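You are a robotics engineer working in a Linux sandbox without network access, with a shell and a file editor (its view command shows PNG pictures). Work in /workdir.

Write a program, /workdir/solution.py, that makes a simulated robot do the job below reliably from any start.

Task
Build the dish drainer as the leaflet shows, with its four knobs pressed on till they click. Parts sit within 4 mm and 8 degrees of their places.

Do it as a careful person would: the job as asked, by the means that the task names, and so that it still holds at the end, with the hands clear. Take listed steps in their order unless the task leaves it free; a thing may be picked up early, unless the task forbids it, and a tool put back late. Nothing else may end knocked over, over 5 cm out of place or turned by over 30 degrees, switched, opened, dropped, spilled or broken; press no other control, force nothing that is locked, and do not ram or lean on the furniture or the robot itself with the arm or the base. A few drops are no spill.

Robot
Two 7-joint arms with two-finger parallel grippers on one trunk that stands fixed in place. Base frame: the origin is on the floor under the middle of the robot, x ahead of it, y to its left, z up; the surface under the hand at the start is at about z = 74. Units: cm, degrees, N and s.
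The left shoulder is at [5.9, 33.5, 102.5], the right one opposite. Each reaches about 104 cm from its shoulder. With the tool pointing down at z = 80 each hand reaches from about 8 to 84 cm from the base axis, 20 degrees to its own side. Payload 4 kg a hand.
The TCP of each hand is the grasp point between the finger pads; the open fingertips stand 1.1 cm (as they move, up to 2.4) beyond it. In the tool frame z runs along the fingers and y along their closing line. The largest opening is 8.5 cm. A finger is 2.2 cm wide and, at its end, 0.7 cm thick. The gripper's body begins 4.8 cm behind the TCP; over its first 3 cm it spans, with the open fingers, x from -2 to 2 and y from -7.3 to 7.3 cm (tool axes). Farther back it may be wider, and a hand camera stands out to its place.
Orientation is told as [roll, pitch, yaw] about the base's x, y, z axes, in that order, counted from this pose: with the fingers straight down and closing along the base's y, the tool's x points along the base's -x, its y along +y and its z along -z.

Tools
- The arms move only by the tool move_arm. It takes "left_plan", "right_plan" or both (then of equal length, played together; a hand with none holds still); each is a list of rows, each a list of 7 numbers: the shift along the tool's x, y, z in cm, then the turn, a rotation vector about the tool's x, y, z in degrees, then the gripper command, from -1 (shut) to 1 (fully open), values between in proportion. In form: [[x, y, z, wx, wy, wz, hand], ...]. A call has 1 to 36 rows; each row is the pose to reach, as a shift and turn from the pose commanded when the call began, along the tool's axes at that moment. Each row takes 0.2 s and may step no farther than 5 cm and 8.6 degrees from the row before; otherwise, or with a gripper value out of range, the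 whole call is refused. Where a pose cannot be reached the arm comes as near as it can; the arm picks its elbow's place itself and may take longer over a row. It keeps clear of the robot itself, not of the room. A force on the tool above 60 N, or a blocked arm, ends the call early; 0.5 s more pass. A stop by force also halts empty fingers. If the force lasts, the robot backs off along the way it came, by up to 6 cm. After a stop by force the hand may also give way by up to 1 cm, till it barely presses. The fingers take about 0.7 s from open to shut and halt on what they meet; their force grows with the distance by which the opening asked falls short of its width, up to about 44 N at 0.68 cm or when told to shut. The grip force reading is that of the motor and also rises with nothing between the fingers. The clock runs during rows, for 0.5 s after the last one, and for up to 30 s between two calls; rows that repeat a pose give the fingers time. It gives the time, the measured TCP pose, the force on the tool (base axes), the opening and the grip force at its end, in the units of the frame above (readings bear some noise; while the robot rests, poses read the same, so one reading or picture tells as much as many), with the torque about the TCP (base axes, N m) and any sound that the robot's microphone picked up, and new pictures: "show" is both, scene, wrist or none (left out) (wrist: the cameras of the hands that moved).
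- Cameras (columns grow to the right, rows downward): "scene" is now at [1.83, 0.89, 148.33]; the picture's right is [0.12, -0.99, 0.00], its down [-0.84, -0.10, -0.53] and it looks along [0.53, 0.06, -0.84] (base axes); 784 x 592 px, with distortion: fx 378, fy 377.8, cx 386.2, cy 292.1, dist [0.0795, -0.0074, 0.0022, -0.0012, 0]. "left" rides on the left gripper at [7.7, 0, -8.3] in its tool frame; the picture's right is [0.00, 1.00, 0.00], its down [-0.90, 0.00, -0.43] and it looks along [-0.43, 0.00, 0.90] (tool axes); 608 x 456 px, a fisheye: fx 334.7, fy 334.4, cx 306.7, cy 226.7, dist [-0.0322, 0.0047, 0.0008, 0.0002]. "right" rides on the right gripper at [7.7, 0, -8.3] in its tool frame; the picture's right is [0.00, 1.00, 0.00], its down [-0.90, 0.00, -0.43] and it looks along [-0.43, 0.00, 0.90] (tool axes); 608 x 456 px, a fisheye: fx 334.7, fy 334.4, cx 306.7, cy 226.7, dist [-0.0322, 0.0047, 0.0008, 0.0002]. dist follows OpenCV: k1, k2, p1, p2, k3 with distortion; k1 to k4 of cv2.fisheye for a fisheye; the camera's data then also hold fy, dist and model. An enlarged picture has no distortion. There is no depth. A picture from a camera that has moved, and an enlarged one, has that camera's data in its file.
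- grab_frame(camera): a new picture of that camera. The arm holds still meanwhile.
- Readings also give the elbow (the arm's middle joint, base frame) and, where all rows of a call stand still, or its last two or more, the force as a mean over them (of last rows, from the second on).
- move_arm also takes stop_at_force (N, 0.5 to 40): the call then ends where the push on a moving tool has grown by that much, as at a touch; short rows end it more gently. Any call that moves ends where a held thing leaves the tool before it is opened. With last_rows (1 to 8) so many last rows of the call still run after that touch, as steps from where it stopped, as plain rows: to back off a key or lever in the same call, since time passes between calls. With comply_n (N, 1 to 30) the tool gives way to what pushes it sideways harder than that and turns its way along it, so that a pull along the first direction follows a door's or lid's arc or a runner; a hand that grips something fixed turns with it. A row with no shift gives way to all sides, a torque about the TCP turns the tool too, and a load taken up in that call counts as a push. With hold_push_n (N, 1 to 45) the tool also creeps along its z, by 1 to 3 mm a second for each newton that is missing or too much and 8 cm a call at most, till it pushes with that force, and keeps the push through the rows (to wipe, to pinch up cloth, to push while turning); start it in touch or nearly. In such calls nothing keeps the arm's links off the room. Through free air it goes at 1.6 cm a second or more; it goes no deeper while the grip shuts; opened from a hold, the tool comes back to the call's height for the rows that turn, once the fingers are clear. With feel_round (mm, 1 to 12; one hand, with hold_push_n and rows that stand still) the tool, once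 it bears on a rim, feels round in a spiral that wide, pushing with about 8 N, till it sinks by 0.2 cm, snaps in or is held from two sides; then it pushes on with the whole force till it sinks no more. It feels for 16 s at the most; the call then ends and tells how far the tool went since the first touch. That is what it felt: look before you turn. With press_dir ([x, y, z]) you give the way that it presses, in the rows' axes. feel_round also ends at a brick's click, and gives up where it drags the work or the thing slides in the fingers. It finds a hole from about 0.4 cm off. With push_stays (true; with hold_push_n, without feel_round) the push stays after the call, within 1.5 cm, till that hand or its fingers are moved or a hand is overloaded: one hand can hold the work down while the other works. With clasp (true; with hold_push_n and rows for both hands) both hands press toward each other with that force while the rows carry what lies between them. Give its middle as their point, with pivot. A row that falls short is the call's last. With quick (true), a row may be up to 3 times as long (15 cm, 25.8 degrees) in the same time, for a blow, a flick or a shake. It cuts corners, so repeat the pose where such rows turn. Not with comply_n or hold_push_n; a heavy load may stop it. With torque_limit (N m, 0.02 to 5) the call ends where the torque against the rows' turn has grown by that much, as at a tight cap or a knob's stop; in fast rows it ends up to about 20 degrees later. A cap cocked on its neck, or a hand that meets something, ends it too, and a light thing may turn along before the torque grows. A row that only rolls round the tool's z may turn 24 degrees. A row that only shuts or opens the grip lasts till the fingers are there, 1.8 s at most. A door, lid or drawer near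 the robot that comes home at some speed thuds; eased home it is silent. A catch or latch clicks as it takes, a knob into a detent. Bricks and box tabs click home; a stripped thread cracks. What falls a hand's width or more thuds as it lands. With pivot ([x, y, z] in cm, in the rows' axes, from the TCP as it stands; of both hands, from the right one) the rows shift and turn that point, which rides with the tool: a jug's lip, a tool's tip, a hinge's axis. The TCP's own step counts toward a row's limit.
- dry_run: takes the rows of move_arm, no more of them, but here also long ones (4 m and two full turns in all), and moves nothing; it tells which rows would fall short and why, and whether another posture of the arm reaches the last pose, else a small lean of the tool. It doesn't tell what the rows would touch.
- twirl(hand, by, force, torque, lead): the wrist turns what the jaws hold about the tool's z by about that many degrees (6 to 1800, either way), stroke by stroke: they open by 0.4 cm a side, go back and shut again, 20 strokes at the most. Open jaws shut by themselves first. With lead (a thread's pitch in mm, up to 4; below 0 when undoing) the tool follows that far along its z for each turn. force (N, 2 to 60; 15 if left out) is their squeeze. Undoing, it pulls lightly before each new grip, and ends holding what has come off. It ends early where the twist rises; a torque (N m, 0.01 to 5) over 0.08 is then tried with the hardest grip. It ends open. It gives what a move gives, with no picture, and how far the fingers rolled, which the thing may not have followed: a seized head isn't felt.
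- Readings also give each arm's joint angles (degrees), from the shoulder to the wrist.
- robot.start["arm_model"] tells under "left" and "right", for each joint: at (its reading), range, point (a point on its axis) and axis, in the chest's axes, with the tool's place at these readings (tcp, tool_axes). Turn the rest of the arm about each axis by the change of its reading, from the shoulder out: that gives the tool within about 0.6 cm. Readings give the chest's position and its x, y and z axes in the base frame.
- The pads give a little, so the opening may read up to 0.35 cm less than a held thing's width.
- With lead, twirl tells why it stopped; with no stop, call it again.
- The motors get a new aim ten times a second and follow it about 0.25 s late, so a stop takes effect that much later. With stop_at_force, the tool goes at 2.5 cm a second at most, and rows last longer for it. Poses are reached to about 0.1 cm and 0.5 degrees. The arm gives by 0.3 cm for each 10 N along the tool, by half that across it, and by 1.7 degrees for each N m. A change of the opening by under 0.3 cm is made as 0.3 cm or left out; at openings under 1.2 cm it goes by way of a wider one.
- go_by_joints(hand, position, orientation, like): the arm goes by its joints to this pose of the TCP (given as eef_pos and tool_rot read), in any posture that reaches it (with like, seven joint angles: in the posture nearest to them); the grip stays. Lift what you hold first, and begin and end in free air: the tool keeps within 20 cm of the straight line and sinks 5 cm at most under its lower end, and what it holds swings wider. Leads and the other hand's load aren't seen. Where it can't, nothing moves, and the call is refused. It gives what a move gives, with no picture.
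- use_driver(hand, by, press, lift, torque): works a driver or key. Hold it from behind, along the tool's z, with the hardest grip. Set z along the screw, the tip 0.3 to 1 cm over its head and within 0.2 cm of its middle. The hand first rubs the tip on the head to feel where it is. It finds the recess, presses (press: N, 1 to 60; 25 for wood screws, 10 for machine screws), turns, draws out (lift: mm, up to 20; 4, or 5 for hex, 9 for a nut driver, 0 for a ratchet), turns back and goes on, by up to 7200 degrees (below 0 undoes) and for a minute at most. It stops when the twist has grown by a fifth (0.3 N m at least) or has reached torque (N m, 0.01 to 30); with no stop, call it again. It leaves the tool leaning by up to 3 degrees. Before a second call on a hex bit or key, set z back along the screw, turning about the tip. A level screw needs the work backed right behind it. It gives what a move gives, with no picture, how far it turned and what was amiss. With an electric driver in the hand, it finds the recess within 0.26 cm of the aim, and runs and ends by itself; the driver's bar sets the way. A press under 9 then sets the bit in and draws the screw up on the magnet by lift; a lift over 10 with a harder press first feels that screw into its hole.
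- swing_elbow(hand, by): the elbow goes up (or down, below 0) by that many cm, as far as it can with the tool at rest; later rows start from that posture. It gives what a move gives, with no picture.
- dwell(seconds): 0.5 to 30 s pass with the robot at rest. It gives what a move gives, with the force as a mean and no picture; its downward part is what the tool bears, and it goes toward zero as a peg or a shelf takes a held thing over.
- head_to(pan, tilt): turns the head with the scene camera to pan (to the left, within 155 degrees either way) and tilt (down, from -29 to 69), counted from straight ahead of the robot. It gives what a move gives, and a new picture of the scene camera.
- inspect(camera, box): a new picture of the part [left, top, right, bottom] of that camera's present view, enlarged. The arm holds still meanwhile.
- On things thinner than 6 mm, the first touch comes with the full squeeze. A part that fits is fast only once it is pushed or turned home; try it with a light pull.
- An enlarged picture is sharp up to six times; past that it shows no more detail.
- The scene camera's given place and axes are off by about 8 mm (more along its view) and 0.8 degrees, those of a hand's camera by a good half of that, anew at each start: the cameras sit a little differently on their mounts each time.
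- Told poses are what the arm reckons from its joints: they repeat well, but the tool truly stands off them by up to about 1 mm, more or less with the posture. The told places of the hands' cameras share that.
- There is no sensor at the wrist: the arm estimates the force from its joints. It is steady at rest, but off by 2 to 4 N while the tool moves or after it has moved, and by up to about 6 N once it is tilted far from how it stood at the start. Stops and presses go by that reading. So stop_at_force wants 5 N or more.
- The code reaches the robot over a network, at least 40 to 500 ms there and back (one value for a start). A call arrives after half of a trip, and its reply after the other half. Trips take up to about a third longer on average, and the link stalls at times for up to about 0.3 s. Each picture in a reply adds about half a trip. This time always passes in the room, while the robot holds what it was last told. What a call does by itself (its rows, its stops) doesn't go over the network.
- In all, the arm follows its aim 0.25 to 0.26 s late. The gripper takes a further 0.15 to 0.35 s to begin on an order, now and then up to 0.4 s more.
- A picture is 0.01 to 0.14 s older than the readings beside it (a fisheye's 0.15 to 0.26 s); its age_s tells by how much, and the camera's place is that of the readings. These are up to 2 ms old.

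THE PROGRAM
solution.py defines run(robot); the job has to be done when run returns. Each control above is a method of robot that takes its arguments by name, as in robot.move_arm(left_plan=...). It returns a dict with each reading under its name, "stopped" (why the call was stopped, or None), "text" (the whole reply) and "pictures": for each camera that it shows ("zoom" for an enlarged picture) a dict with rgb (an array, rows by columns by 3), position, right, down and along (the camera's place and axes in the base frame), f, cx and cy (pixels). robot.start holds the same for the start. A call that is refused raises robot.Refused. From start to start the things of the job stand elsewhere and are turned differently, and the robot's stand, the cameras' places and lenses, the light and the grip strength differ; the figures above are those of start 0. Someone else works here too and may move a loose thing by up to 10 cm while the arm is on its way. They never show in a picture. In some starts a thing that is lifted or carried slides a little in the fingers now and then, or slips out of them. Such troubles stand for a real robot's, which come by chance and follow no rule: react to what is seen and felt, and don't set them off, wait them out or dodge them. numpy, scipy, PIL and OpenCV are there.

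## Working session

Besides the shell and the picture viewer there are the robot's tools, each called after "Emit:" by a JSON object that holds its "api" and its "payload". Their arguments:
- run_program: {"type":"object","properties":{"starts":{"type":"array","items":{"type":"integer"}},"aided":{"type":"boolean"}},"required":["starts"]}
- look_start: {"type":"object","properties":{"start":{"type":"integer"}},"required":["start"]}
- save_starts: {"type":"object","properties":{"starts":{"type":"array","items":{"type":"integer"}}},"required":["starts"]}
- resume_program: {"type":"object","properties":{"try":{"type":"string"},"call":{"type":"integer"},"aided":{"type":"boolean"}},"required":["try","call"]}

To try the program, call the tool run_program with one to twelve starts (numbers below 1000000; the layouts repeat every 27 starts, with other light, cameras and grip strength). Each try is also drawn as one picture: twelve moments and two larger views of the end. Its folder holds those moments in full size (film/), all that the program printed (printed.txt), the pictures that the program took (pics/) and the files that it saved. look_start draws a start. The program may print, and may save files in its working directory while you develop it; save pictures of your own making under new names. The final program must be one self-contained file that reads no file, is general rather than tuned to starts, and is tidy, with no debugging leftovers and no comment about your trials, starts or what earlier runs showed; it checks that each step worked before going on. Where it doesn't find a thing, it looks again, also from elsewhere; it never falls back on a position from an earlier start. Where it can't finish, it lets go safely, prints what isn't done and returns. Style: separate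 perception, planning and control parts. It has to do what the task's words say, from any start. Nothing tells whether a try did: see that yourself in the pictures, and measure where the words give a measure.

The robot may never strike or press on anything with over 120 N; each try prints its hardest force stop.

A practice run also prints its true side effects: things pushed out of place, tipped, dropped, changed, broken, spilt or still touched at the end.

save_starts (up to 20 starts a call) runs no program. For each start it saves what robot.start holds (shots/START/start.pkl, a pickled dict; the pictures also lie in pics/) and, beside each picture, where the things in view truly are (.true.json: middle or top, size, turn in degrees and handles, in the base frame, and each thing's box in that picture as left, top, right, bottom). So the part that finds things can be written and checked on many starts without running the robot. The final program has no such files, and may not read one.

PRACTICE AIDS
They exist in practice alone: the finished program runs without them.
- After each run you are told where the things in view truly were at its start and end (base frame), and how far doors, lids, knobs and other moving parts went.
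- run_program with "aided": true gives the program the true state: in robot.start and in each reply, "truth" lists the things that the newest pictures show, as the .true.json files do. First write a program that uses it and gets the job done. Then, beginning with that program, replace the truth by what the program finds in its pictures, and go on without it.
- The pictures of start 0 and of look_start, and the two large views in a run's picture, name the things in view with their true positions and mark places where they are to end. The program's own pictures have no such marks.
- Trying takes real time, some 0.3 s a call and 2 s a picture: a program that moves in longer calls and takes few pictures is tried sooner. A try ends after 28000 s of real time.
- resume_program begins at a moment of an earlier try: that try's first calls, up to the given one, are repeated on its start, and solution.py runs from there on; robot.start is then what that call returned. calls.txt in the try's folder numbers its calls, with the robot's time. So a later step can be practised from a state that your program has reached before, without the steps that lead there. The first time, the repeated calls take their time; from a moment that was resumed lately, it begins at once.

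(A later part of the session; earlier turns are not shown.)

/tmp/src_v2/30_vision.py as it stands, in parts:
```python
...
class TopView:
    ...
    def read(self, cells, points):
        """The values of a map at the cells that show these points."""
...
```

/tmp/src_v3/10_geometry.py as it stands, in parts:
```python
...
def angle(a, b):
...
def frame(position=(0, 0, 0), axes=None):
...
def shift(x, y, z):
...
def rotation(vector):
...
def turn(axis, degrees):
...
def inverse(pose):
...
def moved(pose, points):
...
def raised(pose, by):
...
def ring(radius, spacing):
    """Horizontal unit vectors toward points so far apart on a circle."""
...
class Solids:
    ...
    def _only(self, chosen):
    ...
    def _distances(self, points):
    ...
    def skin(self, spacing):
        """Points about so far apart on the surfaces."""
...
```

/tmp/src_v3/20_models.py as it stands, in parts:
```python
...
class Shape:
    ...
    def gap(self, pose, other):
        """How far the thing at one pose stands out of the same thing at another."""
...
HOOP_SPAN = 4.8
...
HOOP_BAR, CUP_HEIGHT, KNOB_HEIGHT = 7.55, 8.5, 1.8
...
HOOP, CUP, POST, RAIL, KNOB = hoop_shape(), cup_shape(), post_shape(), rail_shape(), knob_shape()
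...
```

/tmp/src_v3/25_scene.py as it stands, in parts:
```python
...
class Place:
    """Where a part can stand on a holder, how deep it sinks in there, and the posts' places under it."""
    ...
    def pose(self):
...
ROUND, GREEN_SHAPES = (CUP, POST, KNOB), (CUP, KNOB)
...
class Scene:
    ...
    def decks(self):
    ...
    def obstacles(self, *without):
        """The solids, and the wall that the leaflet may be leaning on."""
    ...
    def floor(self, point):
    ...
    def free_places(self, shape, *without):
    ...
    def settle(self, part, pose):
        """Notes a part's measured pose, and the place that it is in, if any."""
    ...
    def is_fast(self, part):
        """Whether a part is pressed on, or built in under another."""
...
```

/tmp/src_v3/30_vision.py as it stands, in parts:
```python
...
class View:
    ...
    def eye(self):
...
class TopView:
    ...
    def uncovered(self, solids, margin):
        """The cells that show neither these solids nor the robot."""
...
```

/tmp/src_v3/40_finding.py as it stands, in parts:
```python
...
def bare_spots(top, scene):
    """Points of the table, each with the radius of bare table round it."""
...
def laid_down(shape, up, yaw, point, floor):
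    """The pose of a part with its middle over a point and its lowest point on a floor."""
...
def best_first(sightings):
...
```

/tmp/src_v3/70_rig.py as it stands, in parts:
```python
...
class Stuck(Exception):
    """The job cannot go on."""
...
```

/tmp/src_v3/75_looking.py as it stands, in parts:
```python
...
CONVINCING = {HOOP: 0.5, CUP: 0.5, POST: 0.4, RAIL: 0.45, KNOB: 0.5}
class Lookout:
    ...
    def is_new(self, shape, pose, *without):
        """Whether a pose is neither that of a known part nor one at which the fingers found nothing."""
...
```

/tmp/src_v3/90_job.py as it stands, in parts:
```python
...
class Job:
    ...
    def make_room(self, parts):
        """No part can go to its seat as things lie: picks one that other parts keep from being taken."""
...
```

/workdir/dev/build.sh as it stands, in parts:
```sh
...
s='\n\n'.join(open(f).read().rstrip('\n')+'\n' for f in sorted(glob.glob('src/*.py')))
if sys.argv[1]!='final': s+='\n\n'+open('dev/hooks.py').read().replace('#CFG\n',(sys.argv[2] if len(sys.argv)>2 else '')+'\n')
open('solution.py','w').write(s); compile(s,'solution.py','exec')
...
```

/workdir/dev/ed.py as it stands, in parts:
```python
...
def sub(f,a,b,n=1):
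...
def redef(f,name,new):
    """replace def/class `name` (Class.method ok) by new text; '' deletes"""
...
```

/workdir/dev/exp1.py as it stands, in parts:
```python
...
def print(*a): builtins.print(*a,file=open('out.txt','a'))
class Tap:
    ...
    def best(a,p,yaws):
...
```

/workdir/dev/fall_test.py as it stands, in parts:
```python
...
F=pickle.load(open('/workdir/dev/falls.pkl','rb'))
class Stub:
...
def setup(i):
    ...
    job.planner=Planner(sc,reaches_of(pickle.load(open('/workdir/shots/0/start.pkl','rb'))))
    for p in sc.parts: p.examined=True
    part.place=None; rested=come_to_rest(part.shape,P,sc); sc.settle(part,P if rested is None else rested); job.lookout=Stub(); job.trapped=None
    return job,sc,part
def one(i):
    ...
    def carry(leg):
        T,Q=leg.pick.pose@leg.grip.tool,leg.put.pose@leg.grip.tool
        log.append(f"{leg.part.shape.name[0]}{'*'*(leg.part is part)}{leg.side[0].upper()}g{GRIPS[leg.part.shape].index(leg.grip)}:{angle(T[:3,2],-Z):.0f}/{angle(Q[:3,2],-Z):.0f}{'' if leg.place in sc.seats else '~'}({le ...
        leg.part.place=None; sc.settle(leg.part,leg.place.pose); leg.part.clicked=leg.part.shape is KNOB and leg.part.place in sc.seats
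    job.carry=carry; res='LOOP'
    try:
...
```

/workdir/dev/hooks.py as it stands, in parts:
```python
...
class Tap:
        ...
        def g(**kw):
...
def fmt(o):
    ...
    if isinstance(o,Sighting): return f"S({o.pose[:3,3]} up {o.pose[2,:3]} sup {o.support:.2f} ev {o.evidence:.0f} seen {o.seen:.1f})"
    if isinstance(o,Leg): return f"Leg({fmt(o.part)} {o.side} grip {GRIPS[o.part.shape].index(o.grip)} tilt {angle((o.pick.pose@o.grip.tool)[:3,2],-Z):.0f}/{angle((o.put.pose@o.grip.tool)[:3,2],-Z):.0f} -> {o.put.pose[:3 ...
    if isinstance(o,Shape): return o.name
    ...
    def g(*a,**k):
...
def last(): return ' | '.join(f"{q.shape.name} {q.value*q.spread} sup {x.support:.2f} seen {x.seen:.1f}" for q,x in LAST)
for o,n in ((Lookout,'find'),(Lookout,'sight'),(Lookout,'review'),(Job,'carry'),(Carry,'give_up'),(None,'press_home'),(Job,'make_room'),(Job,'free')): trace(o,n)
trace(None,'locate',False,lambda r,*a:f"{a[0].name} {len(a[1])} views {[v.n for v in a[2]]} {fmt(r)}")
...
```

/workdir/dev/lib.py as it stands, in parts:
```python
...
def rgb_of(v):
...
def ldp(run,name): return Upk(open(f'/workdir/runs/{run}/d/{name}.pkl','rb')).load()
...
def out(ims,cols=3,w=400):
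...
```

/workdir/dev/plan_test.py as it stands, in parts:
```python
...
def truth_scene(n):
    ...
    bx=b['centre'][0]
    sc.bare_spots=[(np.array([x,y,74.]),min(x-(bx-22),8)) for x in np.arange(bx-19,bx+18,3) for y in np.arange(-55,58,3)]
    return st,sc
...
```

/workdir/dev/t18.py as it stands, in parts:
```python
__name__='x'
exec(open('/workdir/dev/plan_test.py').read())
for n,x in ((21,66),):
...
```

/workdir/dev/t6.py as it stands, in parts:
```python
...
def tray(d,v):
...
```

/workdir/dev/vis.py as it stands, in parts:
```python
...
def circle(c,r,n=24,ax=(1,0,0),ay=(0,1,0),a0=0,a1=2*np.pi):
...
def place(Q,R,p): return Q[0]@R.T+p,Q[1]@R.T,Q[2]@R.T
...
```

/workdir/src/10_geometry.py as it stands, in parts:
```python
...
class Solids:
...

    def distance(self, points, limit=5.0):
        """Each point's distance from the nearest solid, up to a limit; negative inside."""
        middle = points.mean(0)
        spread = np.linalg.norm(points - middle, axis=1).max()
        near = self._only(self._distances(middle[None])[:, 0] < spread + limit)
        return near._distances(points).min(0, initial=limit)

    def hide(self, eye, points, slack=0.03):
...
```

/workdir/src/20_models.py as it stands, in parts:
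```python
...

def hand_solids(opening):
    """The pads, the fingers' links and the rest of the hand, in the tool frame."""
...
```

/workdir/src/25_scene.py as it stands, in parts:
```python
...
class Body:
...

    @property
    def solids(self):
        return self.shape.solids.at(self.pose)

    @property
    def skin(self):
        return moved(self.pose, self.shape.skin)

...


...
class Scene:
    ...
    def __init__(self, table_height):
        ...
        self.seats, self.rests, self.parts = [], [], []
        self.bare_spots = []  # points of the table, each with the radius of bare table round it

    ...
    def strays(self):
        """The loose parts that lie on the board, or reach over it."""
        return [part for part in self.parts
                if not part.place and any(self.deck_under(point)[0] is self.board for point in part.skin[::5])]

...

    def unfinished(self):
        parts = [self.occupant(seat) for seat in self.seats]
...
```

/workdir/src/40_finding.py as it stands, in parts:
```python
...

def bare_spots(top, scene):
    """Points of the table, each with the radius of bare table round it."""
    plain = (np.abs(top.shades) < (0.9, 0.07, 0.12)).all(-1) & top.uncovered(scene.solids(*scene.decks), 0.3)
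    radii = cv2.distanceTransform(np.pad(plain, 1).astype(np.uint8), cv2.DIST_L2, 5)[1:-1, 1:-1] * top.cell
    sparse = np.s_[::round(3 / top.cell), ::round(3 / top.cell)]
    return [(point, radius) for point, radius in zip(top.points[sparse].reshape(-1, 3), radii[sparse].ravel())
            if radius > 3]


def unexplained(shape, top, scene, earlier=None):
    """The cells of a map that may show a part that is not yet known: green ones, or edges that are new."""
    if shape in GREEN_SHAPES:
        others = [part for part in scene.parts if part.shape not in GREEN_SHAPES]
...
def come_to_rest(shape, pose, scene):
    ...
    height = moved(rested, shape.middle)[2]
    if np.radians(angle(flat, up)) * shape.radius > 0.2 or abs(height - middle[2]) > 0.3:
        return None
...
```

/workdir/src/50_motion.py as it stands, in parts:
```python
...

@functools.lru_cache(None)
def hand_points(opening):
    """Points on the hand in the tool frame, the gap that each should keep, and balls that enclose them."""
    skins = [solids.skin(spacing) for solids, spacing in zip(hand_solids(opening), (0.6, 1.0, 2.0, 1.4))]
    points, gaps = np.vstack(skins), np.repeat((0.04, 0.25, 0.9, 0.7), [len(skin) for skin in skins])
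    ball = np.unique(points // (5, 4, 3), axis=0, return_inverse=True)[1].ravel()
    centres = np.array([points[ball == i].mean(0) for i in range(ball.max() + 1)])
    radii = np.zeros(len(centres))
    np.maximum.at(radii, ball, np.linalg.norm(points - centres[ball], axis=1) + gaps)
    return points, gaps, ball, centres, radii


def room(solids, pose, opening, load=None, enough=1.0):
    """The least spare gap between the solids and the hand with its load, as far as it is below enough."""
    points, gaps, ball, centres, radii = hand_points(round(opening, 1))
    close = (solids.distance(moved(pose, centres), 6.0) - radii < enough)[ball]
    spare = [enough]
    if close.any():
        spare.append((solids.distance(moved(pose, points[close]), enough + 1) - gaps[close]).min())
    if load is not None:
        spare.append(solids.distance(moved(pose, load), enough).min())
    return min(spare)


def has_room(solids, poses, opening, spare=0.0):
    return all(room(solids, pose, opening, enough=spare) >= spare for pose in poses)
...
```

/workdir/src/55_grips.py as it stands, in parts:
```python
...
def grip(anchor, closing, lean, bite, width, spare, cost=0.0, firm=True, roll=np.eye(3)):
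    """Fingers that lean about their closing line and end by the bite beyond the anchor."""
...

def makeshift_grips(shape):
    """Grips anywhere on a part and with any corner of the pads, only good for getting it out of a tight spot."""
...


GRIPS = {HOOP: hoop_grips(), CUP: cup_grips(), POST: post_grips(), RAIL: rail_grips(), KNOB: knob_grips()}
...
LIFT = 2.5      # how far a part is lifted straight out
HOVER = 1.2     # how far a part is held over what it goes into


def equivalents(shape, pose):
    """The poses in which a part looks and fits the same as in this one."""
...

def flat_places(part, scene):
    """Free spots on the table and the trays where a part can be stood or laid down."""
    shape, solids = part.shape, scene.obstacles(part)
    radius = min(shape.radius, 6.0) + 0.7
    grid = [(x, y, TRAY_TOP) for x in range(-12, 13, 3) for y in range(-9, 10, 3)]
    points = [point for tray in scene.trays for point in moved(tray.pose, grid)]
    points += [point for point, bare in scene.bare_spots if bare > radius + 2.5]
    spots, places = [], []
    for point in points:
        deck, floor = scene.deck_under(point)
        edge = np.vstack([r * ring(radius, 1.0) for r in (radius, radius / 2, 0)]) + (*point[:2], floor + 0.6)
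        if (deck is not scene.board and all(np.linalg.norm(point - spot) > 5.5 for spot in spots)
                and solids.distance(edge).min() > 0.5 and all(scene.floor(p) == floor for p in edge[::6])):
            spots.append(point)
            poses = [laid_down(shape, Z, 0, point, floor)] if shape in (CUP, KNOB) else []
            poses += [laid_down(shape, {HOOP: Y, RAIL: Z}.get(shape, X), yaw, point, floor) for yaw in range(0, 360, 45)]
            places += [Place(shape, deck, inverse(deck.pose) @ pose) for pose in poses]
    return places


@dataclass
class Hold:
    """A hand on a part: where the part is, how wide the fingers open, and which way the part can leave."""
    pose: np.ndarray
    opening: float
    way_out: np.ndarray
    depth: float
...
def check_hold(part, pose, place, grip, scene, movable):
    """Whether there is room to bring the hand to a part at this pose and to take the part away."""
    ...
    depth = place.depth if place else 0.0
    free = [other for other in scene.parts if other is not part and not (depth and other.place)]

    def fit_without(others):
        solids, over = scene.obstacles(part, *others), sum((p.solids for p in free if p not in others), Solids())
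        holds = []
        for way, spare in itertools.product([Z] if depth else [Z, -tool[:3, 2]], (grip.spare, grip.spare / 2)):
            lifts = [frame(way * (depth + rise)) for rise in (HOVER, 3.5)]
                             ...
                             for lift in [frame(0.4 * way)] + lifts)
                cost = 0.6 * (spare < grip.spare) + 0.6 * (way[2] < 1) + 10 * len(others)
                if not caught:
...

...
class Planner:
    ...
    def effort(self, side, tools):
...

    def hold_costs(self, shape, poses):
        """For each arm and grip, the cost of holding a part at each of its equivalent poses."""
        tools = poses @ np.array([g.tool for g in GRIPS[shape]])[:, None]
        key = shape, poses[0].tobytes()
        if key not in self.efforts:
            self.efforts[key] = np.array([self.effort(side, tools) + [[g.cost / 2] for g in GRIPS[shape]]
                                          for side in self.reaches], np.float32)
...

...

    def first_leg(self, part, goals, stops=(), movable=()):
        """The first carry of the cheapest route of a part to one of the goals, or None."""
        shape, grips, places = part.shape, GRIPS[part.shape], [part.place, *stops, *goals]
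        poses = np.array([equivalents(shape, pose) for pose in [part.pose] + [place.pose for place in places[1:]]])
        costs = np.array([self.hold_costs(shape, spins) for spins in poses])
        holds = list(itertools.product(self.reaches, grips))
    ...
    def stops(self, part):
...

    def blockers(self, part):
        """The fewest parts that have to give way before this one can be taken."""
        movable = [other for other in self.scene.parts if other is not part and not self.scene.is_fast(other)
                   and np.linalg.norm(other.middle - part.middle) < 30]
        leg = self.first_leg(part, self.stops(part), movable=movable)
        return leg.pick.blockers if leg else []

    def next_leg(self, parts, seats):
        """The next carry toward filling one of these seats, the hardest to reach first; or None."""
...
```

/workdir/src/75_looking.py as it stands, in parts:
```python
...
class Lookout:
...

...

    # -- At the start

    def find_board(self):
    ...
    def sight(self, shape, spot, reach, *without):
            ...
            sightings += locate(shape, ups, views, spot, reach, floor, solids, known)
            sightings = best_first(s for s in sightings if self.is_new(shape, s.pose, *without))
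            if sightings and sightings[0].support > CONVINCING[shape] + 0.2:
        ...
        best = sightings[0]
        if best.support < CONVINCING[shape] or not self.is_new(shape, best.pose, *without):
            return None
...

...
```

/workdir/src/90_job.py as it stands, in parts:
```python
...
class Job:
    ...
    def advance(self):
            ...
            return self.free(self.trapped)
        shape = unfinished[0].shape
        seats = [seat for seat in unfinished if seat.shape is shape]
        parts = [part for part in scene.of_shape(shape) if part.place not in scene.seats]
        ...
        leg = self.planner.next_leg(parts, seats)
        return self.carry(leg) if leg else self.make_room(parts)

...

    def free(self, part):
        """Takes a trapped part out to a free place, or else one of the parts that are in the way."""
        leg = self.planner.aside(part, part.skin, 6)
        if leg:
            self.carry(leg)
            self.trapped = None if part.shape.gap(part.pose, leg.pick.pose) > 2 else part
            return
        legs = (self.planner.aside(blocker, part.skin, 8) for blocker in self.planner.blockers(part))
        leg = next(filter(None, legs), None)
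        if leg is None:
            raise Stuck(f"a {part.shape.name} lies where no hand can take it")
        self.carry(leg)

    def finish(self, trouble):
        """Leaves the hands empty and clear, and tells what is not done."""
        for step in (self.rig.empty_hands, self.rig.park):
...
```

```bash
cd /workdir; export OMP_NUM_THREADS=1; python - <<'P'
exec(open('/workdir/dev/ed.py').read())
redef('55','makeshift_grips','''
@functools.lru_cache(None)
def makeshift_grips(shape):
    """Grips anywhere on a part and with any corner of the pads, only good for getting it out of a tight spot."""
    level, across = np.eye(3), rotation(90 * Y)
    if shape is HOOP:
        rods = [((x, 0, HOOP_BAR), level) for x in (0, 2.2)] + [((4.15, 0, 6.9), rotation(45 * Y))]
        rods += [((HOOP_SPAN, 0, z), across) for z in (0.2, 1.2, 2.4, 3.6, 4.8)]
        sites = [(anchor, 1.0, axes @ rotation(roll * X)) for anchor, axes in rods for roll in range(0, 360, 15)]
    elif shape is RAIL:
        sites = [((x, 0, 0.5), width, rotation(roll * X)) for x in np.linspace(-14.7, 14.7, 11)
                 for roll, width in ((0, 2.4), (90, 1.0), (-90, 1.0))]
    else:
        sites = {POST: [(z * Z, 1.6, across) for z in np.linspace(-0.2, 7.8, 8)] + [(9.6 * Z, 1.0, across)],
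                 CUP: [(z * Z, 5.6, across) for z in (1.0, 4.2, 7.5)] + [((0, 2.65, 7.6), 0.3, level)],
                 KNOB: [(0.9 * Z, 2.2, across), (0.9 * Z, 1.8, rotation(90 * X))]}[shape]
    leans = range(0, 360, 15) if shape is KNOB else (0, 15, -15, 30, -30, 45, -45, 70, -70)
    grips = []
    for (anchor, width, axes), lean, bite, aside in itertools.product(
            sites, leans, (0.7, 0.35, 0.1, -0.25), (0, 0.7, -0.7) if shape is KNOB else (0,)):
        if bite > 0 or (shape is not HOOP and abs(lean) >= 30):
            grips.append(grip(anchor, Y, lean, bite, width, 1.6, 5 - 6 * bite + 2 * abs(aside), False, axes))
            grips[-1].tool = grips[-1].tool @ shift(aside, 0, 0)
    return grips
''')
sub('55','''    def hold_costs(self, shape, poses):''','''    def hold_costs(self, grips, poses):''')
sub('55','''        tools = poses @ np.array([g.tool for g in GRIPS[shape]])[:, None]
        key = shape, poses[0].tobytes()
        if key not in self.efforts:
            self.efforts[key] = np.array([self.effort(side, tools) + [[g.cost / 2] for g in GRIPS[shape]]''','''        tools = poses @ np.array([g.tool for g in grips])[:, None]
        key = tuple(grips), poses[0].tobytes()
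        if key not in self.efforts:
            self.efforts[key] = np.array([self.effort(side, tools) + [[g.cost / 2] for g in grips]''')
sub('55','def first_leg(self, part, goals, stops=(), movable=()):','def first_leg(self, part, goals, stops=(), movable=(), grips=None):')
sub('55','shape, grips, places = part.shape, GRIPS[part.shape],','shape, grips, places = part.shape, grips or GRIPS[part.shape],')
sub('55','self.hold_costs(shape, spins)','self.hold_costs(grips, spins)')
sub('55','''itertools.product([Z] if depth else [Z, -tool[:3, 2]], (grip.spare, grip.spare / 2)):''','''itertools.product(ways, spares):''')
sub('55','''    free = [other for other in scene.parts if other is not part and not (depth and other.place)]
''','''    free = [other for other in scene.parts if other is not part and not (depth and other.place)]
    ways = [Z] if depth else [Z, -tool[:3, 2]]
    spares = [grip.spare, grip.spare / 2] + [0.5] * (not place and not grip.firm)
''')
sub('55','cost = 0.6 * (spare < grip.spare) +','cost = 0.6 * spares.index(spare) ** 2 +')
redef('55','Planner.aside','''
    def aside(self, part, away_from, distance, movable=()):
        """The carry that takes a part, with any grip, to a free place well away from some points; or None."""
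        scene = self.scene
        places = [place for place in self.stops(part) if (place not in scene.seats or part.shape is scene.due)
                  and np.linalg.norm((away_from - place.pose[:3, 3])[:, :2], axis=1).min() > distance]
        leg = places and self.first_leg(part, places, movable=movable)
        if leg or not places:
            return leg or None
        grips, flat = self.makeshifts(part, movable), [place for place in places if not place.depth]
        for release in RELEASES[:None if part.shape is RAIL else 2] if grips and flat else ():
            places = [dataclasses.replace(place, offset=release(place.offset)) for place in flat]
            leg = leg or self.first_leg(part, places, movable=movable, grips=grips)
        return leg or None

    def makeshifts(self, part, movable, count=12):
        """The best few makeshift grips for which there is room at a part as it lies."""
        grips, poses = makeshift_grips(part.shape), equivalents(part.shape, part.pose)
        costs = self.hold_costs(grips, poses).reshape(len(self.reaches), len(grips), -1).min(0)
        solids, found = self.scene.obstacles(part, *movable).near(part.middle, part.shape.radius + 5), []
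        for i, spin in sorted(np.argwhere(np.isfinite(costs)), key=lambda at: costs[tuple(at)]):
            chosen = grips[i]
            tips = moved(poses[spin] @ chosen.tool, fingertips(chosen.width + 0.5))
            if (chosen not in found and solids.distance(tips).min() > 0
                    and check_hold(part, poses[spin], part.place, chosen, self.scene, movable)):
                found.append(chosen)
                if len(found) == count:
                    break
        return found
''')
redef('55','Planner.blockers','''
    def blockers(self, part):
        """The fewest parts that have to give way before this one can be taken."""
        movable = [other for other in self.scene.parts if other is not part and not self.scene.is_fast(other)
                   and np.linalg.norm(other.middle - part.middle) < 30]
        leg = self.aside(part, part.skin, 0, movable)
        return leg.pick.blockers if leg else []
''')
sub('55','''HOVER = 1.2     # how far a part is held over what it goes into
''','''HOVER = 1.2     # how far a part is held over what it goes into
# How a part may be let go over a flat place: on it, a little above it, or tipped so that it falls flat.
RELEASES = [lambda pose: pose, lambda pose: raised(pose, 1.0), lambda pose: raised(pose, 1.0) @ turn(X, 50)]
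''')
sub('10','''    def distance(self, points, limit=5.0):
        """Each point's distance from the nearest solid, up to a limit; negative inside."""
        middle = points.mean(0)
        spread = np.linalg.norm(points - middle, axis=1).max()
        near = self._only(self._distances(middle[None])[:, 0] < spread + limit)
        return near._distances(points).min(0, initial=limit)
''','''    def near(self, point, distance):
        return self._only(self._distances(point[None])[:, 0] < distance)

    def distance(self, points, limit=5.0):
        """Each point's distance from the nearest solid, up to a limit; negative inside."""
        middle = points.mean(0)
        spread = np.linalg.norm(points - middle, axis=1).max()
        return self.near(middle, spread + limit)._distances(points).min(0, initial=limit)
''')
sub('20','''def hand_solids(opening):''','''@functools.lru_cache(None)
def fingertips(opening):
    """Points on the pads, in the tool frame."""
    return hand_solids(opening)[0].skin(1.2)


def hand_solids(opening):''')
sub('25','''    def unfinished(self):''','''    @property
    def due(self):
        """The shape of the parts whose turn it is."""
        return next((seat.shape for seat in self.unfinished()), None)

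    def unfinished(self):''')
sub('90','shape = unfinished[0].shape\n','shape = scene.due\n')
sub('90','return self.carry(leg) if leg else self.make_room(parts)','return self.carry(leg) if leg else self.free(min(parts, key=lambda part: bool(part.place)))')
redef('90','Job.make_room','')
redef('90','Job.free','''
    def free(self, part):
        """Takes a trapped part out to a free place, or else one of the parts that are in the way."""
        self.trapped = part
        leg = self.planner.aside(part, part.skin, 3)
        if leg:
            self.carry(leg)
            self.trapped = None if part.shape.gap(part.pose, leg.pick.pose) > 2 else part
            return
        legs = (self.planner.aside(blocker, part.skin, 8) for blocker in self.planner.blockers(part))
        leg = next(filter(None, legs), None)
        if leg is None:
            raise Stuck(f"a {part.shape.name} lies where no hand can take it")
        self.carry(leg)
''')
sub('dev/hooks.py',"(Job,'make_room'),","")
sub('dev/hooks.py',"grip {GRIPS[o.part.shape].index(o.grip)}","grip {GRIPS[o.part.shape].index(o.grip) if o.grip in GRIPS[o.part.shape] else 'M%.1f'%o.grip.cost}")
sub('dev/fall_test.py',"g{GRIPS[leg.part.shape].index(leg.grip)}","g{GRIPS[leg.part.shape].index(leg.grip) if leg.grip in GRIPS[leg.part.shape] else 'M%.1f'%leg.grip.cost}")
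sub('dev/fall_test.py',"leg.part.place=None; sc.settle(leg.part,leg.place.pose);","leg.part.place=None; Q=leg.place.pose; Q=Q if leg.place.depth or leg.place in sc.rests else frame((*Q[:2,3],0),Q[:3,:3]); Q=Q if Q[2,3] else raised(Q,sc.floor(moved(Q,leg.part.shape.middle))-moved(Q,leg.part.shape.skin)[:,2].min()); sc.settle(leg.part,Q);")
sub('dev/fall_test.py',"job.carry=carry;","job.carry=carry; globals()['press_home']=lambda k,*a:setattr(k,'clicked',True);")
P
echo "146 180 189 43 48 93 117 140 153 161 170 3 33 92 75 100 110 115 124 138 148 151 156 182 191 196 2 31 58 66 70 80 85 90 149" > /tmp/bad1
nohup python dev/fall_test.py $(cat /tmp/bad1) > /tmp/ft.txt 2>&1 &
sleep 500; cut -c1-190 /tmp/fall_log.txt; head -5 /tmp/ft.txt
```

```text
180 hoop at [-21.1  -4.2   1.7] up [-0.  1. -0.] 6s ok hLg3:15/15(5) hLg3:15/15(5) h*RgM2.9:15/15~(10) h*Rg109:0/0~(19) h*Lg80:45/45(11)
189 hoop at [-10.9  -2.9   2.7] up [-0.13  0.99 -0.  ] 6s STUCK es where no hand can take it hLg0:0/0~(5) hLg0:0/0~(5)
146 hoop at [-10.4   2.5   7.3] up [-0.65  0.57  0.5 ] 13s STUCK es where no hand can take it 
43 hoop at [-9.6  0.7  5.1] up [-0.23  0.7  -0.67] 1s STUCK es where no hand can take it 
48 hoop at [-34.2  -2.9   1.7] up [0. 1. 0.] 1s STUCK es where no hand can take it hLg0:0/0(5)
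93 hoop at [-15.1  -8.    1.9] up [ 0.01  1.   -0.06] 8s STUCK es where no hand can take it 
140 knob at [ 16.2 -10.9   1.1] up [-0.38 -0.92 -0.  ] 25s ok kRg1:15/15(7) k*LgM6.5:21/15~(12) k*Lg11:0/0~(22) k*Lg4:55/35~(15) k*Lg0:0/0(5)
117 knob at [17.1 -9.   0.9] up [ 0. -0. -1.] 79s ok kLg1:15/15(7) kRg0:0/0(5) kRg35:1/0~(22) kLg4:55/35~(15) kRg0:0/0(4) k*RgM5.8:30/60~(16) k*Rg12:0/0~(21) k*Lg4:55/35~(15) k*Rg0:0/0(4)
161 knob at [12.6 13.   1.1] up [ 0.  1. -0.] 25s STUCK es where no hand can take it kLg0:0/0(5) kRg0:0/0(5) kLg0:0/0(5)
170 knob at [13.  12.3  0.9] up [-0. -0. -1.] 140s STUCK es where no hand can take it kRg24:1/0~(15) kLg0:0/0(5) kRg34:3/0~(24) kLg4:55/35~(16) kLg0:0/0(5) kRg19:35/55~(26) kLg4:55/35~(15) k
153 knob at [16.4  6.   1.1] up [1. 0. 0.] 238s ok kLg0:2/0(5) kLg12:0/0~(22) kRg4:55/35~(14) kLg0:0/0(4) kRg34:0/0~(21) kLg4:55/35~(15) kRg0:0/0(4) k*RgM7.9:30/30~(15) k*Rg4:55/35~(16) k*Lg
33 knob at [16.8 -8.6  1.3] up [ 0.    0.62 -0.79] 26s STUCK es where no hand can take it 
3 knob at [18.   7.   2.3] up [-0.71  0.71  0.  ] 55s ok kLg0:0/0(5) kRg0:0/0(4) k*LgM7.9:15/0~(14) k*Lg12:0/0~(23) k*Lg4:55/35~(16) k*Lg0:0/0(5)
75 post at [19.9  7.1  2.5] up [-0.11  0.98  0.16] 5s ok pLg0:0/0(4) p*LgM0.8:17/0~(7) p*Rg16:30/60(9)
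100 post at [11.8 -9.1  2.4] up [-0.38  0.92 -0.  ] 20s ok p*LgM0.8:0/0~(6) pRg0:0/0(4) pRg0:0/0(4) p*Lg17:0/0~(15) p*Lg13:45/45(9)
110 post at [22.4 16.2  2. ] up [-0.  1.  0.] 2s ok p*RgM0.8:0/0~(5) p*Rg19:30/30~(18) p*Lg15:30/60(9)
92 knob at [ 13.9 -12.1   1.1] up [ 0. -1. -0.] 41s ok k*LgM4.3:15/15~(10) k*Rg4:55/35~(16) k*Lg0:0/0(5)
115 post at [-12.8  -7.1   2.4] up [ 0.6  0.8 -0. ] 28s ok p*LgM0.8:0/0~(6) pLg0:0/0(5) pRg0:0/0(5) pRg0:0/0(4) p*Lg16:30/60(10)
138 post at [ 12.  -10.5   2.6] up [ 0.76  0.51 -0.4 ] 6s ok p*RgM0.8:28/0~(7) p*Rg18:0/0~(16) p*Rg13:45/45(9)
124 post at [ 11.2 -11.8   2. ] up [ 0.    0.94 -0.33] 50s ok p*LgM0.8:19/0~(7) pLg0:0/0(5) pRg0:0/0(4) pLg0:0/0(4) p*Lg16:30/60(10)
151 post at [ 16.2 -13.9   0.8] up [-0.04  1.   -0.  ] 7s ok p*RgM4.4:15/0~(10) p*Rg19:30/30~(18) p*Lg13:45/45(9)
148 post at [18.7 -0.   2.2] up [ 0.    1.   -0.06] 34s ok p*LgM2.9:11/15~(9) pRg1:15/15(5) pRg0:0/0(4) pRg0:0/0(4) p*Lg17:0/0~(15) p*Lg14:45/45(9)
182 post at [ 16.3 -10.4   0.8] up [1.   0.09 0.  ] 11s ok pLg0:0/0(5) pRg0:0/0(4) p*LgM0.8:0/0~(7) p*Lg17:0/0~(16) p*Rg14:45/45(9)
191 post at [ 20.  -10.4   2.5] up [-0.08  0.99  0.15] 6s ok pLg0:0/0(5) pRg0:0/0(5) pRg0:0/0(4) p*RgM0.8:9/0~(6) p*Rg13:45/45(9)
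156 post at [10.  -9.9  2.5] up [-0.1   0.99  0.09] 27s ok p*LgM0.8:5/0~(7) pRg0:0/0(5) pLg0:0/0(4) pLg0:0/0(4) p*Lg17:0/0~(15) p*Lg13:45/45(9)
2 post at [16.5 11.2  2.2] up [ 0.43  0.9  -0.06] 3s ok p*RgM0.8:15/0~(7) p*Rg14:45/45(9)
196 post at [-6.3  6.5  2.4] up [-0.92 -0.38  0.  ] 25s STUCK es where no hand can take it 
58 post at [18.8 12.5  2. ] up [-0.  1.  0.] 9s ok p*LgM0.8:15/0~(7) p*Rg16:30/60(9)
66 post at [23.1 -0.   2. ] up [-0.92  0.38 -0.  ] 4s ok pLg0:0/0(5) pRg0:0/0(5) pLg0:0/0(4) p*RgM0.8:0/0~(6) p*Rg14:45/45(9)
31 post at [21.6 -7.3  2. ] up [-0.  1.  0.] 27s ok pLg0:0/0(5) pRg0:0/0(4) p*LgM2.9:15/15~(10) p*Lg17:0/0~(15) p*Lg13:45/45(9)
80 post at [ 10.7 -13.3   0.8] up [-0.  1.  0.] 5s ok pRg0:0/0(5) pRg0:0/0(4) p*LgM0.8:0/0~(6) p*Lg16:30/60(10)
70 post at [13.  -6.4  2.4] up [0.13 0.99 0.  ] 14s ok p*RgM2.9:15/0~(8) pLg0:0/0(5) pLg0:0/0(5) pRg0:0/0(4) p*Rg18:0/0~(15) p*Rg14:45/45(9)
90 post at [ 9.9 -7.5  2.4] up [ 0.64  0.77 -0.  ] 6s ok p*RgM0.8:0/0~(6) p*Rg18:0/0~(17) p*Rg13:45/45(9)
149 rail at [31.8  0.5  2.3] up [-0.02 -0.28  0.96] 6s ok r*RgM4.4:16/0~(10) r*Rg7:0/0(6)
85 post at [22.2  5.6  2. ] up [ 0.92 -0.38  0.  ] 21s ok pRg0:0/0(5) pLg0:0/0(5) pLg0:0/0(4) p*RgM0.8:0/0~(7) p*Lg13:45/45~(14) p*Lg0:0/0(4)
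[(('hoop', 'STUCK'), 5), (('hoop', 'ok'), 1), (('knob', 'STUCK'), 3), (('knob', 'ok'), 5), (('post', 'STUCK'), 1), (('post', 'ok'), 19), (('rail', 'ok'), 1)]
146 hoop at [-10.4   2.5   7.3] up [-0.65  0.57  0.5 ] 13s STUCK es where no hand can take it 
189 hoop at [-10.9  -2.9   2.7] up [-0.13  0.99 -0.  ] 6s STUCK es where no hand can take it hLg0:0/0~(5) hLg0:0/0~(5)
43 hoop at [-9.6  0.7  5.1] up [-0.23  0.7  -0.67] 1s STUCK es where no hand can take it 
48 hoop at [-34.2  -2.9   1.7] up [0. 1. 0.] 1s STUCK es where no hand can take it hLg0:0/0(5)
```

```bash
cd /workdir; export OMP_NUM_THREADS=1; cat > /tmp/a.py <<'P'
__name__='x'; exec(open('/workdir/dev/fall_test.py').read())
def draw(sc,part):
    ims=[]
    for ax in ((0,1,2),(1,2,0)):
        im=np.full((300,300,3),255,np.uint8); c=part.middle
        pts=[(p,(200,200,200) if b in sc.decks else (0,150,0) if b is not part else (0,0,255)) for b in sc.decks[1:]+sc.parts for p in b.solids.skin(.3) if np.abs(p-c).max()<12 and (b not in sc.decks or ax[2]==0 or p[2]>sc.floor(p)+.05 or b.solids.distance(p[None]-.01*Z)[0]>-.005)]
        for p,col in sorted(pts,key=lambda t:t[1]==(0,0,255)): cv2.circle(im,(int(150+12*(p-c)[ax[0]]),int(150-12*(p-c)[ax[1]])),1,col,-1)
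        ims.append(im)
    return ims
ims=[]
for i in map(int,sys.argv[1:]):
    job,sc,part=setup(i); pl=job.planner; mov=[p for p in sc.parts if p is not part and not sc.is_fast(p)]
    print(i,part.place,len(pl.makeshifts(part,())),len(pl.makeshifts(part,mov)),len(flat_places(part,sc)),sc.solids(part).distance(part.skin).min().round(2)); ims+=draw(sc,part)
out(ims[::2]+ims[1::2],len(ims)//2,240)
P
cp /tmp/a.py dev/fall_draw.py; python /tmp/a.py 48 43 93 189 146
```

```text
48 None 3 12 0 -0.0
43 None 12 12 0 -0.02
93 None 12 12 0 -0.0
189 None 12 12 0 -0.0
146 None 12 12 16 -0.01
```

View /workdir/dev/o.png

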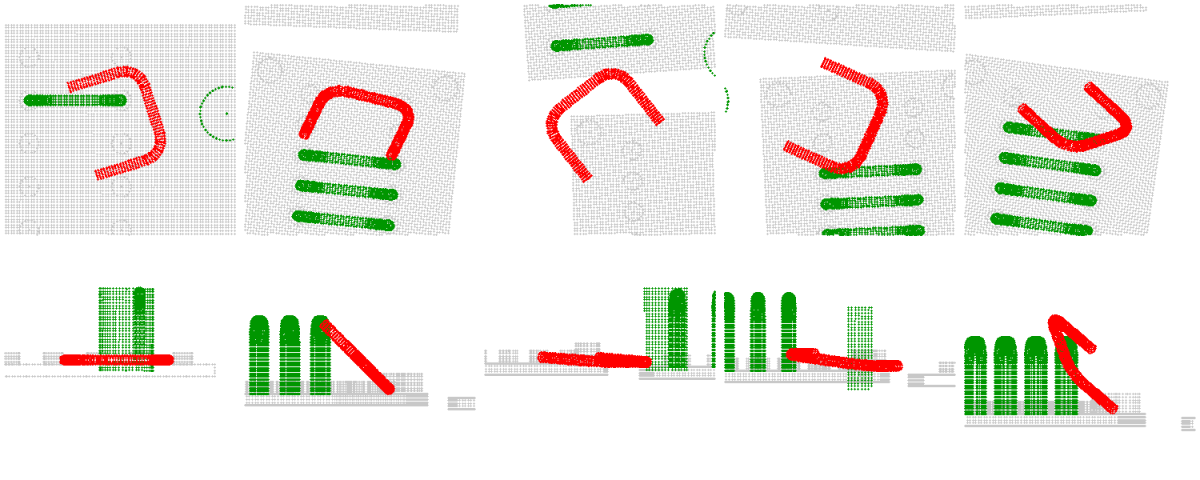

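```bash
cd /workdir; export OMP_NUM_THREADS=1; python - <<'P'
exec(open('/workdir/dev/ed.py').read())
redef('25','Scene.deck_under','''
    def deck_under(self, points):
        """For each point, the number of the highest deck under it, and that deck's height."""
        tops = []
        for body in self.decks:
            plate, half = body.solids.poses[0], body.solids.halves[0]
            over = (np.abs(moved(inverse(plate), points)[..., :2]) <= half[:2]).all(-1)
            tops.append(np.where(over, plate[2, 3] + half[2], self.level))
        return np.argmax(tops, axis=0), np.max(tops, axis=0)
''')
redef('25','Scene.floor','''
    def floor(self, points):
        return self.deck_under(points)[1]

    def is_bare(self, points, margin):
        """Whether all these points lie over table that was seen to be bare."""
        spots, radii = self.bare_spots[:, :2], self.bare_spots[:, 3]
        return (np.linalg.norm(points[:, None, :2] - spots, axis=-1) < radii - margin).any(1).all()
''')
sub('25','''        return [part for part in self.parts
                if not part.place and any(self.deck_under(point)[0] is self.board for point in part.skin[::5])]''','''        return [part for part in self.parts
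                if not part.place and self.decks.index(self.board) in self.deck_under(part.skin)[0]]''')
sub('25','self.bare_spots = []  # points','self.bare_spots = np.zeros((0, 4))  # points')
sub('40','''    return [(point, radius) for point, radius in zip(top.points[sparse].reshape(-1, 3), radii[sparse].ravel())
            if radius > 3]''','''    return np.dstack([top.points, radii])[sparse][radii[sparse] > 1.5]''')
sub('40','sparse = np.s_[::round(3 / top.cell), ::round(3 / top.cell)]','sparse = np.s_[::round(2 / top.cell), ::round(2 / top.cell)]')
redef('55','flat_places','''
def flat_places(part, scene):
    """Free places on the table and the trays where a part can be stood or laid down, the roomiest first."""
    shape, solids = part.shape, scene.obstacles(part)
    poses = [laid_down(shape, Z, 0, 0 * Z, 0)] if shape in GREEN_SHAPES else []
    poses += [laid_down(shape, {HOOP: Y, RAIL: Z}.get(shape, X), yaw, 0 * Z, 0) for yaw in range(0, 360, 45)]
    prints = [np.unique(np.round(moved(pose, shape.skin) * (1, 1, 0)), axis=0) for pose in poses]
    grid = [(x, y, 0) for x in range(-13, 14, 2) for y in range(-10, 11, 2)]
    points = np.vstack([moved(tray.pose, grid) for tray in scene.trays] + [scene.bare_spots[:, :3]])
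    points[:, 2] = scene.floor(points)
    around = points[:, None] + np.vstack([r * ring(1, 1) for r in (2, 4, 6)])
    roominess = [((scene.floor(near) == near[0, 2]) & (solids.distance(near + 0.6 * Z, 1) > 0.5)).sum() for near in around]
    rolling = 2.5 if shape in ROUND else 0.5
    spots, places = [], []
    for point in points[np.argsort(roominess)[::-1]]:
        deck = scene.decks[scene.deck_under(point)[0]]
        if deck is scene.board or any(np.linalg.norm(point - spot) < 5.5 for spot in spots):
            continue
        free = [pose for pose, footprint in zip(poses, prints)
                if (scene.floor(point + footprint) == point[2]).all()
                and (deck is not scene.table or scene.is_bare(point + footprint, rolling))
                and min(solids.distance(point + footprint + z * Z, 1).min() for z in (0.9, 2.4)) > 0.8]
        spots += [point] * bool(free)
        places += [Place(shape, deck, inverse(deck.pose) @ frame(point) @ pose) for pose in free]
    return places
''')
sub('dev/fall_test.py',"    for p in sc.parts: p.examined=True","    sc.bare_spots=bare_spots(ldp(run,'map'),ldp(run,'s%d'%min(int(f[1:-4]) for f in os.listdir(f'/workdir/runs/{run}/d') if f[0]=='s')).scene)\n    for p in sc.parts: p.examined=True")
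sub('dev/plan_test.py',"sc.bare_spots=[(np.array([x,y,74.]),min(x-(bx-22),8)) for x in np.arange(bx-19,bx+18,3) for y in np.arange(-55,58,3)]","sc.bare_spots=np.array([(x,y,74.,min(x-(bx-22),8)) for x in np.arange(bx-19,bx+18,2) for y in np.arange(-55,58,2)])")
P
cat > /tmp/a.py <<'P'
__name__='x'; exec(open('/workdir/dev/fall_test.py').read())
ims=[]
for i in (48,43,196,161):
    job,sc,part=setup(i); t=time.time(); pl=flat_places(part,sc); print(i,len(pl),len(sc.bare_spots),time.time()-t)
    m=ldp(F[i][0],'map'); im=np.clip(rgb_of(m)*1.0,0,255).astype(np.uint8); l=m.shades[...,0]; im=np.clip(128+80*l,0,255).astype(np.uint8); im=np.dstack([im]*3)
    px=lambda p:tuple(np.round((p[:2]-m.points[0,0,:2])/m.cell).astype(int).tolist())
    for b in sc.bare_spots: cv2.circle(im,px(b),1,(255,128,0),-1)
    for p in pl: cv2.circle(im,px(moved(p.pose,p.shape.middle)),4,(0,0,255),-1)
    ims.append(cv2.flip(cv2.transpose(im),-1))
out(ims,2,560)
P
python /tmp/a.py
```

```text
48 118 850 2.8100316524505615
43 95 906 4.149636268615723
196 147 890 2.574709177017212
161 621 850 1.279909610748291
```

View /workdir/dev/o.png

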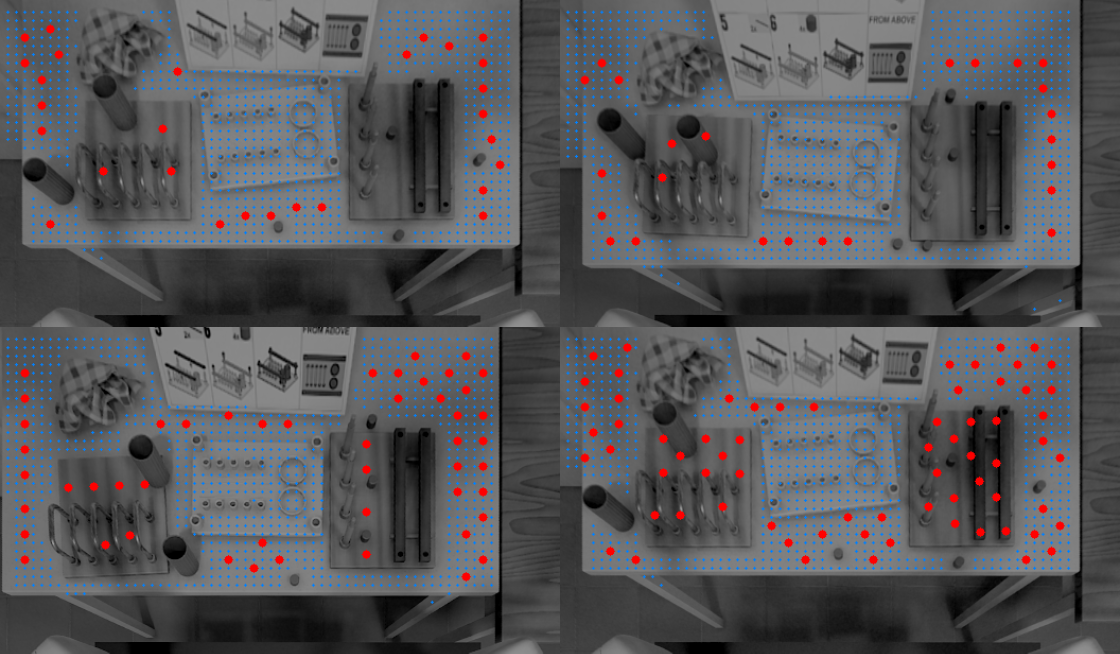

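```bash
cd /workdir; export OMP_NUM_THREADS=1; python - <<'P'
exec(open('/workdir/dev/ed.py').read())
redef('40','bare_spots','''
def bare_spots(top, scene):
    """Points of the table near the board and the trays, each with the radius of bare table round it."""
    def distances(mask):
        return cv2.distanceTransform(mask.astype(np.uint8), cv2.DIST_L2, 5) * top.cell

    plain = (np.abs(top.shades) < (0.9, 0.07, 0.12)).all(-1) & top.uncovered(scene.solids(*scene.decks), 0.3)
    plain &= distances(scene.deck_under(top.points)[0] == 0) < 11
    radii = distances(np.pad(plain, 1))[1:-1, 1:-1]
    sparse = np.s_[::round(2 / top.cell), ::round(2 / top.cell)]
    return np.dstack([top.points, radii])[sparse][radii[sparse] > 1.5]
''')
sub('55','rolling = 2.5 if','rolling = 3.0 if')
sub('55','''    roominess = [((scene.floor(near) == near[0, 2]) & (solids.distance(near + 0.6 * Z, 1) > 0.5)).sum() for near in around]
''','''    roominess = [np.sum((scene.floor(near) == near[0, 2]) & (solids.distance(near + 0.6 * Z, 1) > 0.5))
                 for near in around]
''')
P
python /tmp/a.py; nohup python dev/fall_test.py 189 146 43 48 93 180 161 33 196 170 > /tmp/ft.txt 2>&1 &
sleep 200; cut -c1-190 /tmp/fall_log.txt
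```

```text
48 11 576 2.122493267059326
43 20 558 2.0111849308013916
196 56 570 1.8901121616363525
161 423 576 1.0197851657867432
189 hoop at [-10.9  -2.9   2.7] up [-0.13  0.99 -0.  ] 5s ok h*Lg49:7/0~(17) hLg0:0/0(5) h*Lg80:45/45(10)
43 hoop at [-9.6  0.7  5.1] up [-0.23  0.7  -0.67] 4s ok h*Lg141:19/30~(18) hLg0:0/0(5) h*Lg72:45/45(10)
146 hoop at [-10.4   2.5   7.3] up [-0.65  0.57  0.5 ] 12s ok h*LgM0.8:12/45~(7) h*Lg80:45/45(10)
48 hoop at [-34.2  -2.9   1.7] up [0. 1. 0.] 8s ok hLg0:0/0(5) h*LgM2.9:0/0~(8) h*Lg85:30/60(11)
93 hoop at [-15.1  -8.    1.9] up [ 0.01  1.   -0.06] 8s ok h*Lg119:4/0~(18) hLg0:0/0(5) hLg0:0/0(5) hLg0:0/0(5) hLg0:0/0(5) h*Lg67:45/45(10)
180 hoop at [-21.1  -4.2   1.7] up [-0.  1. -0.] 15s ok h*LgM2.9:0/0~(8) hLg3:15/15(5) hLg3:15/15(5) h*Lg98:30/60~(16) h*Lg0:0/0(5)
161 knob at [12.6 13.   1.1] up [ 0.  1. -0.] 23s STUCK es where no hand can take it kLg0:0/0(5) kRg0:0/0(5) kLg0:0/0(5)
33 knob at [16.8 -8.6  1.3] up [ 0.    0.62 -0.79] 25s STUCK es where no hand can take it 
196 post at [-6.3  6.5  2.4] up [-0.92 -0.38  0.  ] 42s STUCK es where no hand can take it 
```

```bash
cd /workdir; export OMP_NUM_THREADS=1; python - <<'P'
exec(open('/workdir/dev/ed.py').read())
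redef('40','bare_spots','''
def bare_spots(top, scene):
    """Points of the table near the board and the trays, each with the radius of bare table round it."""
    plain = (np.abs(top.shades) < (0.9, 0.07, 0.12)).all(-1) & top.uncovered(scene.solids(*scene.decks), 0.3)
    vicinity = np.ones((round(22 / top.cell), round(30 / top.cell)), np.uint8)
    plain &= cv2.dilate(scene.deck_under(top.points)[0].astype(np.uint8), vicinity) > 0
    radii = cv2.distanceTransform(np.pad(plain, 1).astype(np.uint8), cv2.DIST_L2, 5)[1:-1, 1:-1] * top.cell
    sparse = np.s_[::round(2 / top.cell), ::round(2 / top.cell)]
    return np.dstack([top.points, radii])[sparse][radii[sparse] > 1.5]
''')
sub('40','''    if np.radians(angle(flat, up)) * shape.radius > 0.2 or abs(height - middle[2]) > 0.3:''','''    if np.radians(angle(flat, up)) * shape.radius > 0.2 or not -0.3 < height - middle[2] < 0.7:''')
sub('75','''    # -- At the start
''','''    def is_possible(self, shape, pose, *without):
        """Whether a part could be at this pose: in a place, or else lying on something and not inside it."""
        gap = self.scene.solids(*without).distance(moved(pose, shape.skin)).min()
        return self.is_new(shape, pose, *without) and (-0.9 < gap < 0.9 or any(
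            shape.gap(pose, place.pose) < 0.9 + place.depth for place in self.scene.free_places(shape, *without)))

    # -- At the start
''')
sub('75','''            sightings = best_first(s for s in sightings if self.is_new(shape, s.pose, *without))''','''            sightings = best_first(s for s in sightings if self.is_possible(shape, s.pose, *without))''')
sub('75','''        if best.support < CONVINCING[shape] or not self.is_new(shape, best.pose, *without):''','''        if best.support < CONVINCING[shape] or not self.is_possible(shape, best.pose, *without):''')
P
python /tmp/a.py; tail -2 /tmp/fall_log.txt | cut -c1-100; for r in 019_start2 019_start5; do grep -B4 -A3 "no free way" runs/$r/out.txt | sed -E 's/ +/ /g' | cut -c1-210 | head -24; done
```

```text
48 44 650 2.3514347076416016
43 38 628 2.121359348297119
196 73 643 2.0165112018585205
161 459 650 1.10709810256958
33 knob at [16.8 -8.6  1.3] up [ 0.    0.62 -0.79] 25s STUCK es where no hand can take it 
196 post at [-6.3  6.5  2.4] up [-0.92 -0.38  0.  ] 42s STUCK es where no hand can take it 
 651 1272 > move_arm {} [56.67, -6.49, 86.92] [-0.5, -2.0, 0.3] ['heard: pop']
 654 1275 confirm = True knob [56.56 -6.64 85.24] tilt 0.0 [err [-0.04 -0.14 -0.26] t0] placed knob [ 0. -0.04 0.09 -0.53 -0.12 -0.01] sup 0.96 seen 1.5
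 660 1300 carry Leg(knob [ 50.65 -41.11 74.84] tilt 180.0 [err [ -5.95 -34.61 -10.66] t0] right grip 19 tilt 35/55 -> [ 49.5 -43.9 75.02] d0.0 cost 26.3)
 660 1302 find_swing = from [-78. 42. -71. 83. 9. 88. -80.] to None stages None
 660 1302 carry !! Mishap there is no free way for the hand
 662 1322 carry Leg(knob [ 50.65 -41.11 74.84] tilt 180.0 [err [ -5.95 -34.61 -10.66] t0] right grip 19 tilt 35/55 -> [ 49.5 -43.9 75.02] d0.0 cost 26.3)
 662 1322 find_swing = from [-78. 42. -71. 83. 9. 88. -80.] to [ 6. 52. 6. 47. 13. 111. 33.] stages 2
 669 1335 confirm = True knob [ 50.69 -41.11 74.8 ] tilt 180.0 [err [ -5.91 -34.61 -10.7 ] t0] knob [ 0.04 -0. -0.04 -0.04 0.02 -0. ] sup 0.89 seen 2.0
 446 943 give_up
 451 950 measure_in_hand = post [58.25 25.45 77.15] tilt 89.6 [err [-0.05 0.05 -0.05] t90] post [-0.01 0. 0.04 0.27 -0.01 -0.27] sup 0.71 seen 1.3
 453 954 insert = True off [ 0.04 0.01 -0.06] click False
 457 961 confirm = True post [58.31 25.48 75.97] tilt 89.1 [err [ 0.01 -0.02 -0.03] t90] post [-0.01 -0.02 0.04 0.55 -0.11 -0.01] sup 0.66 seen 1.8
 457 961 carry !! Mishap there is no free way for the hand
 458 963 examine post [58.31 25.48 76. ] tilt 90.0 [err [ 0.01 -0.02 0. ] t90]
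 458 963 sight post [58.31 25.48 76. ] post [58.31 25.48 76. ] tilt 90.0 [err [ 0.01 -0.02 0. ] t90]
 462 971 locate = post 2 views [461, 462] S([57.39 20.56 75.86] up [1. 0.01 0.02] sup 0.74 ev 103 seen 2.1) S([57.35 20.64 76.11] up [-1. -0.01 -0.08] sup 0.66 ev 77 seen 1.9) S([59.37 30.94 75.47] up [ 1. -0.0
```

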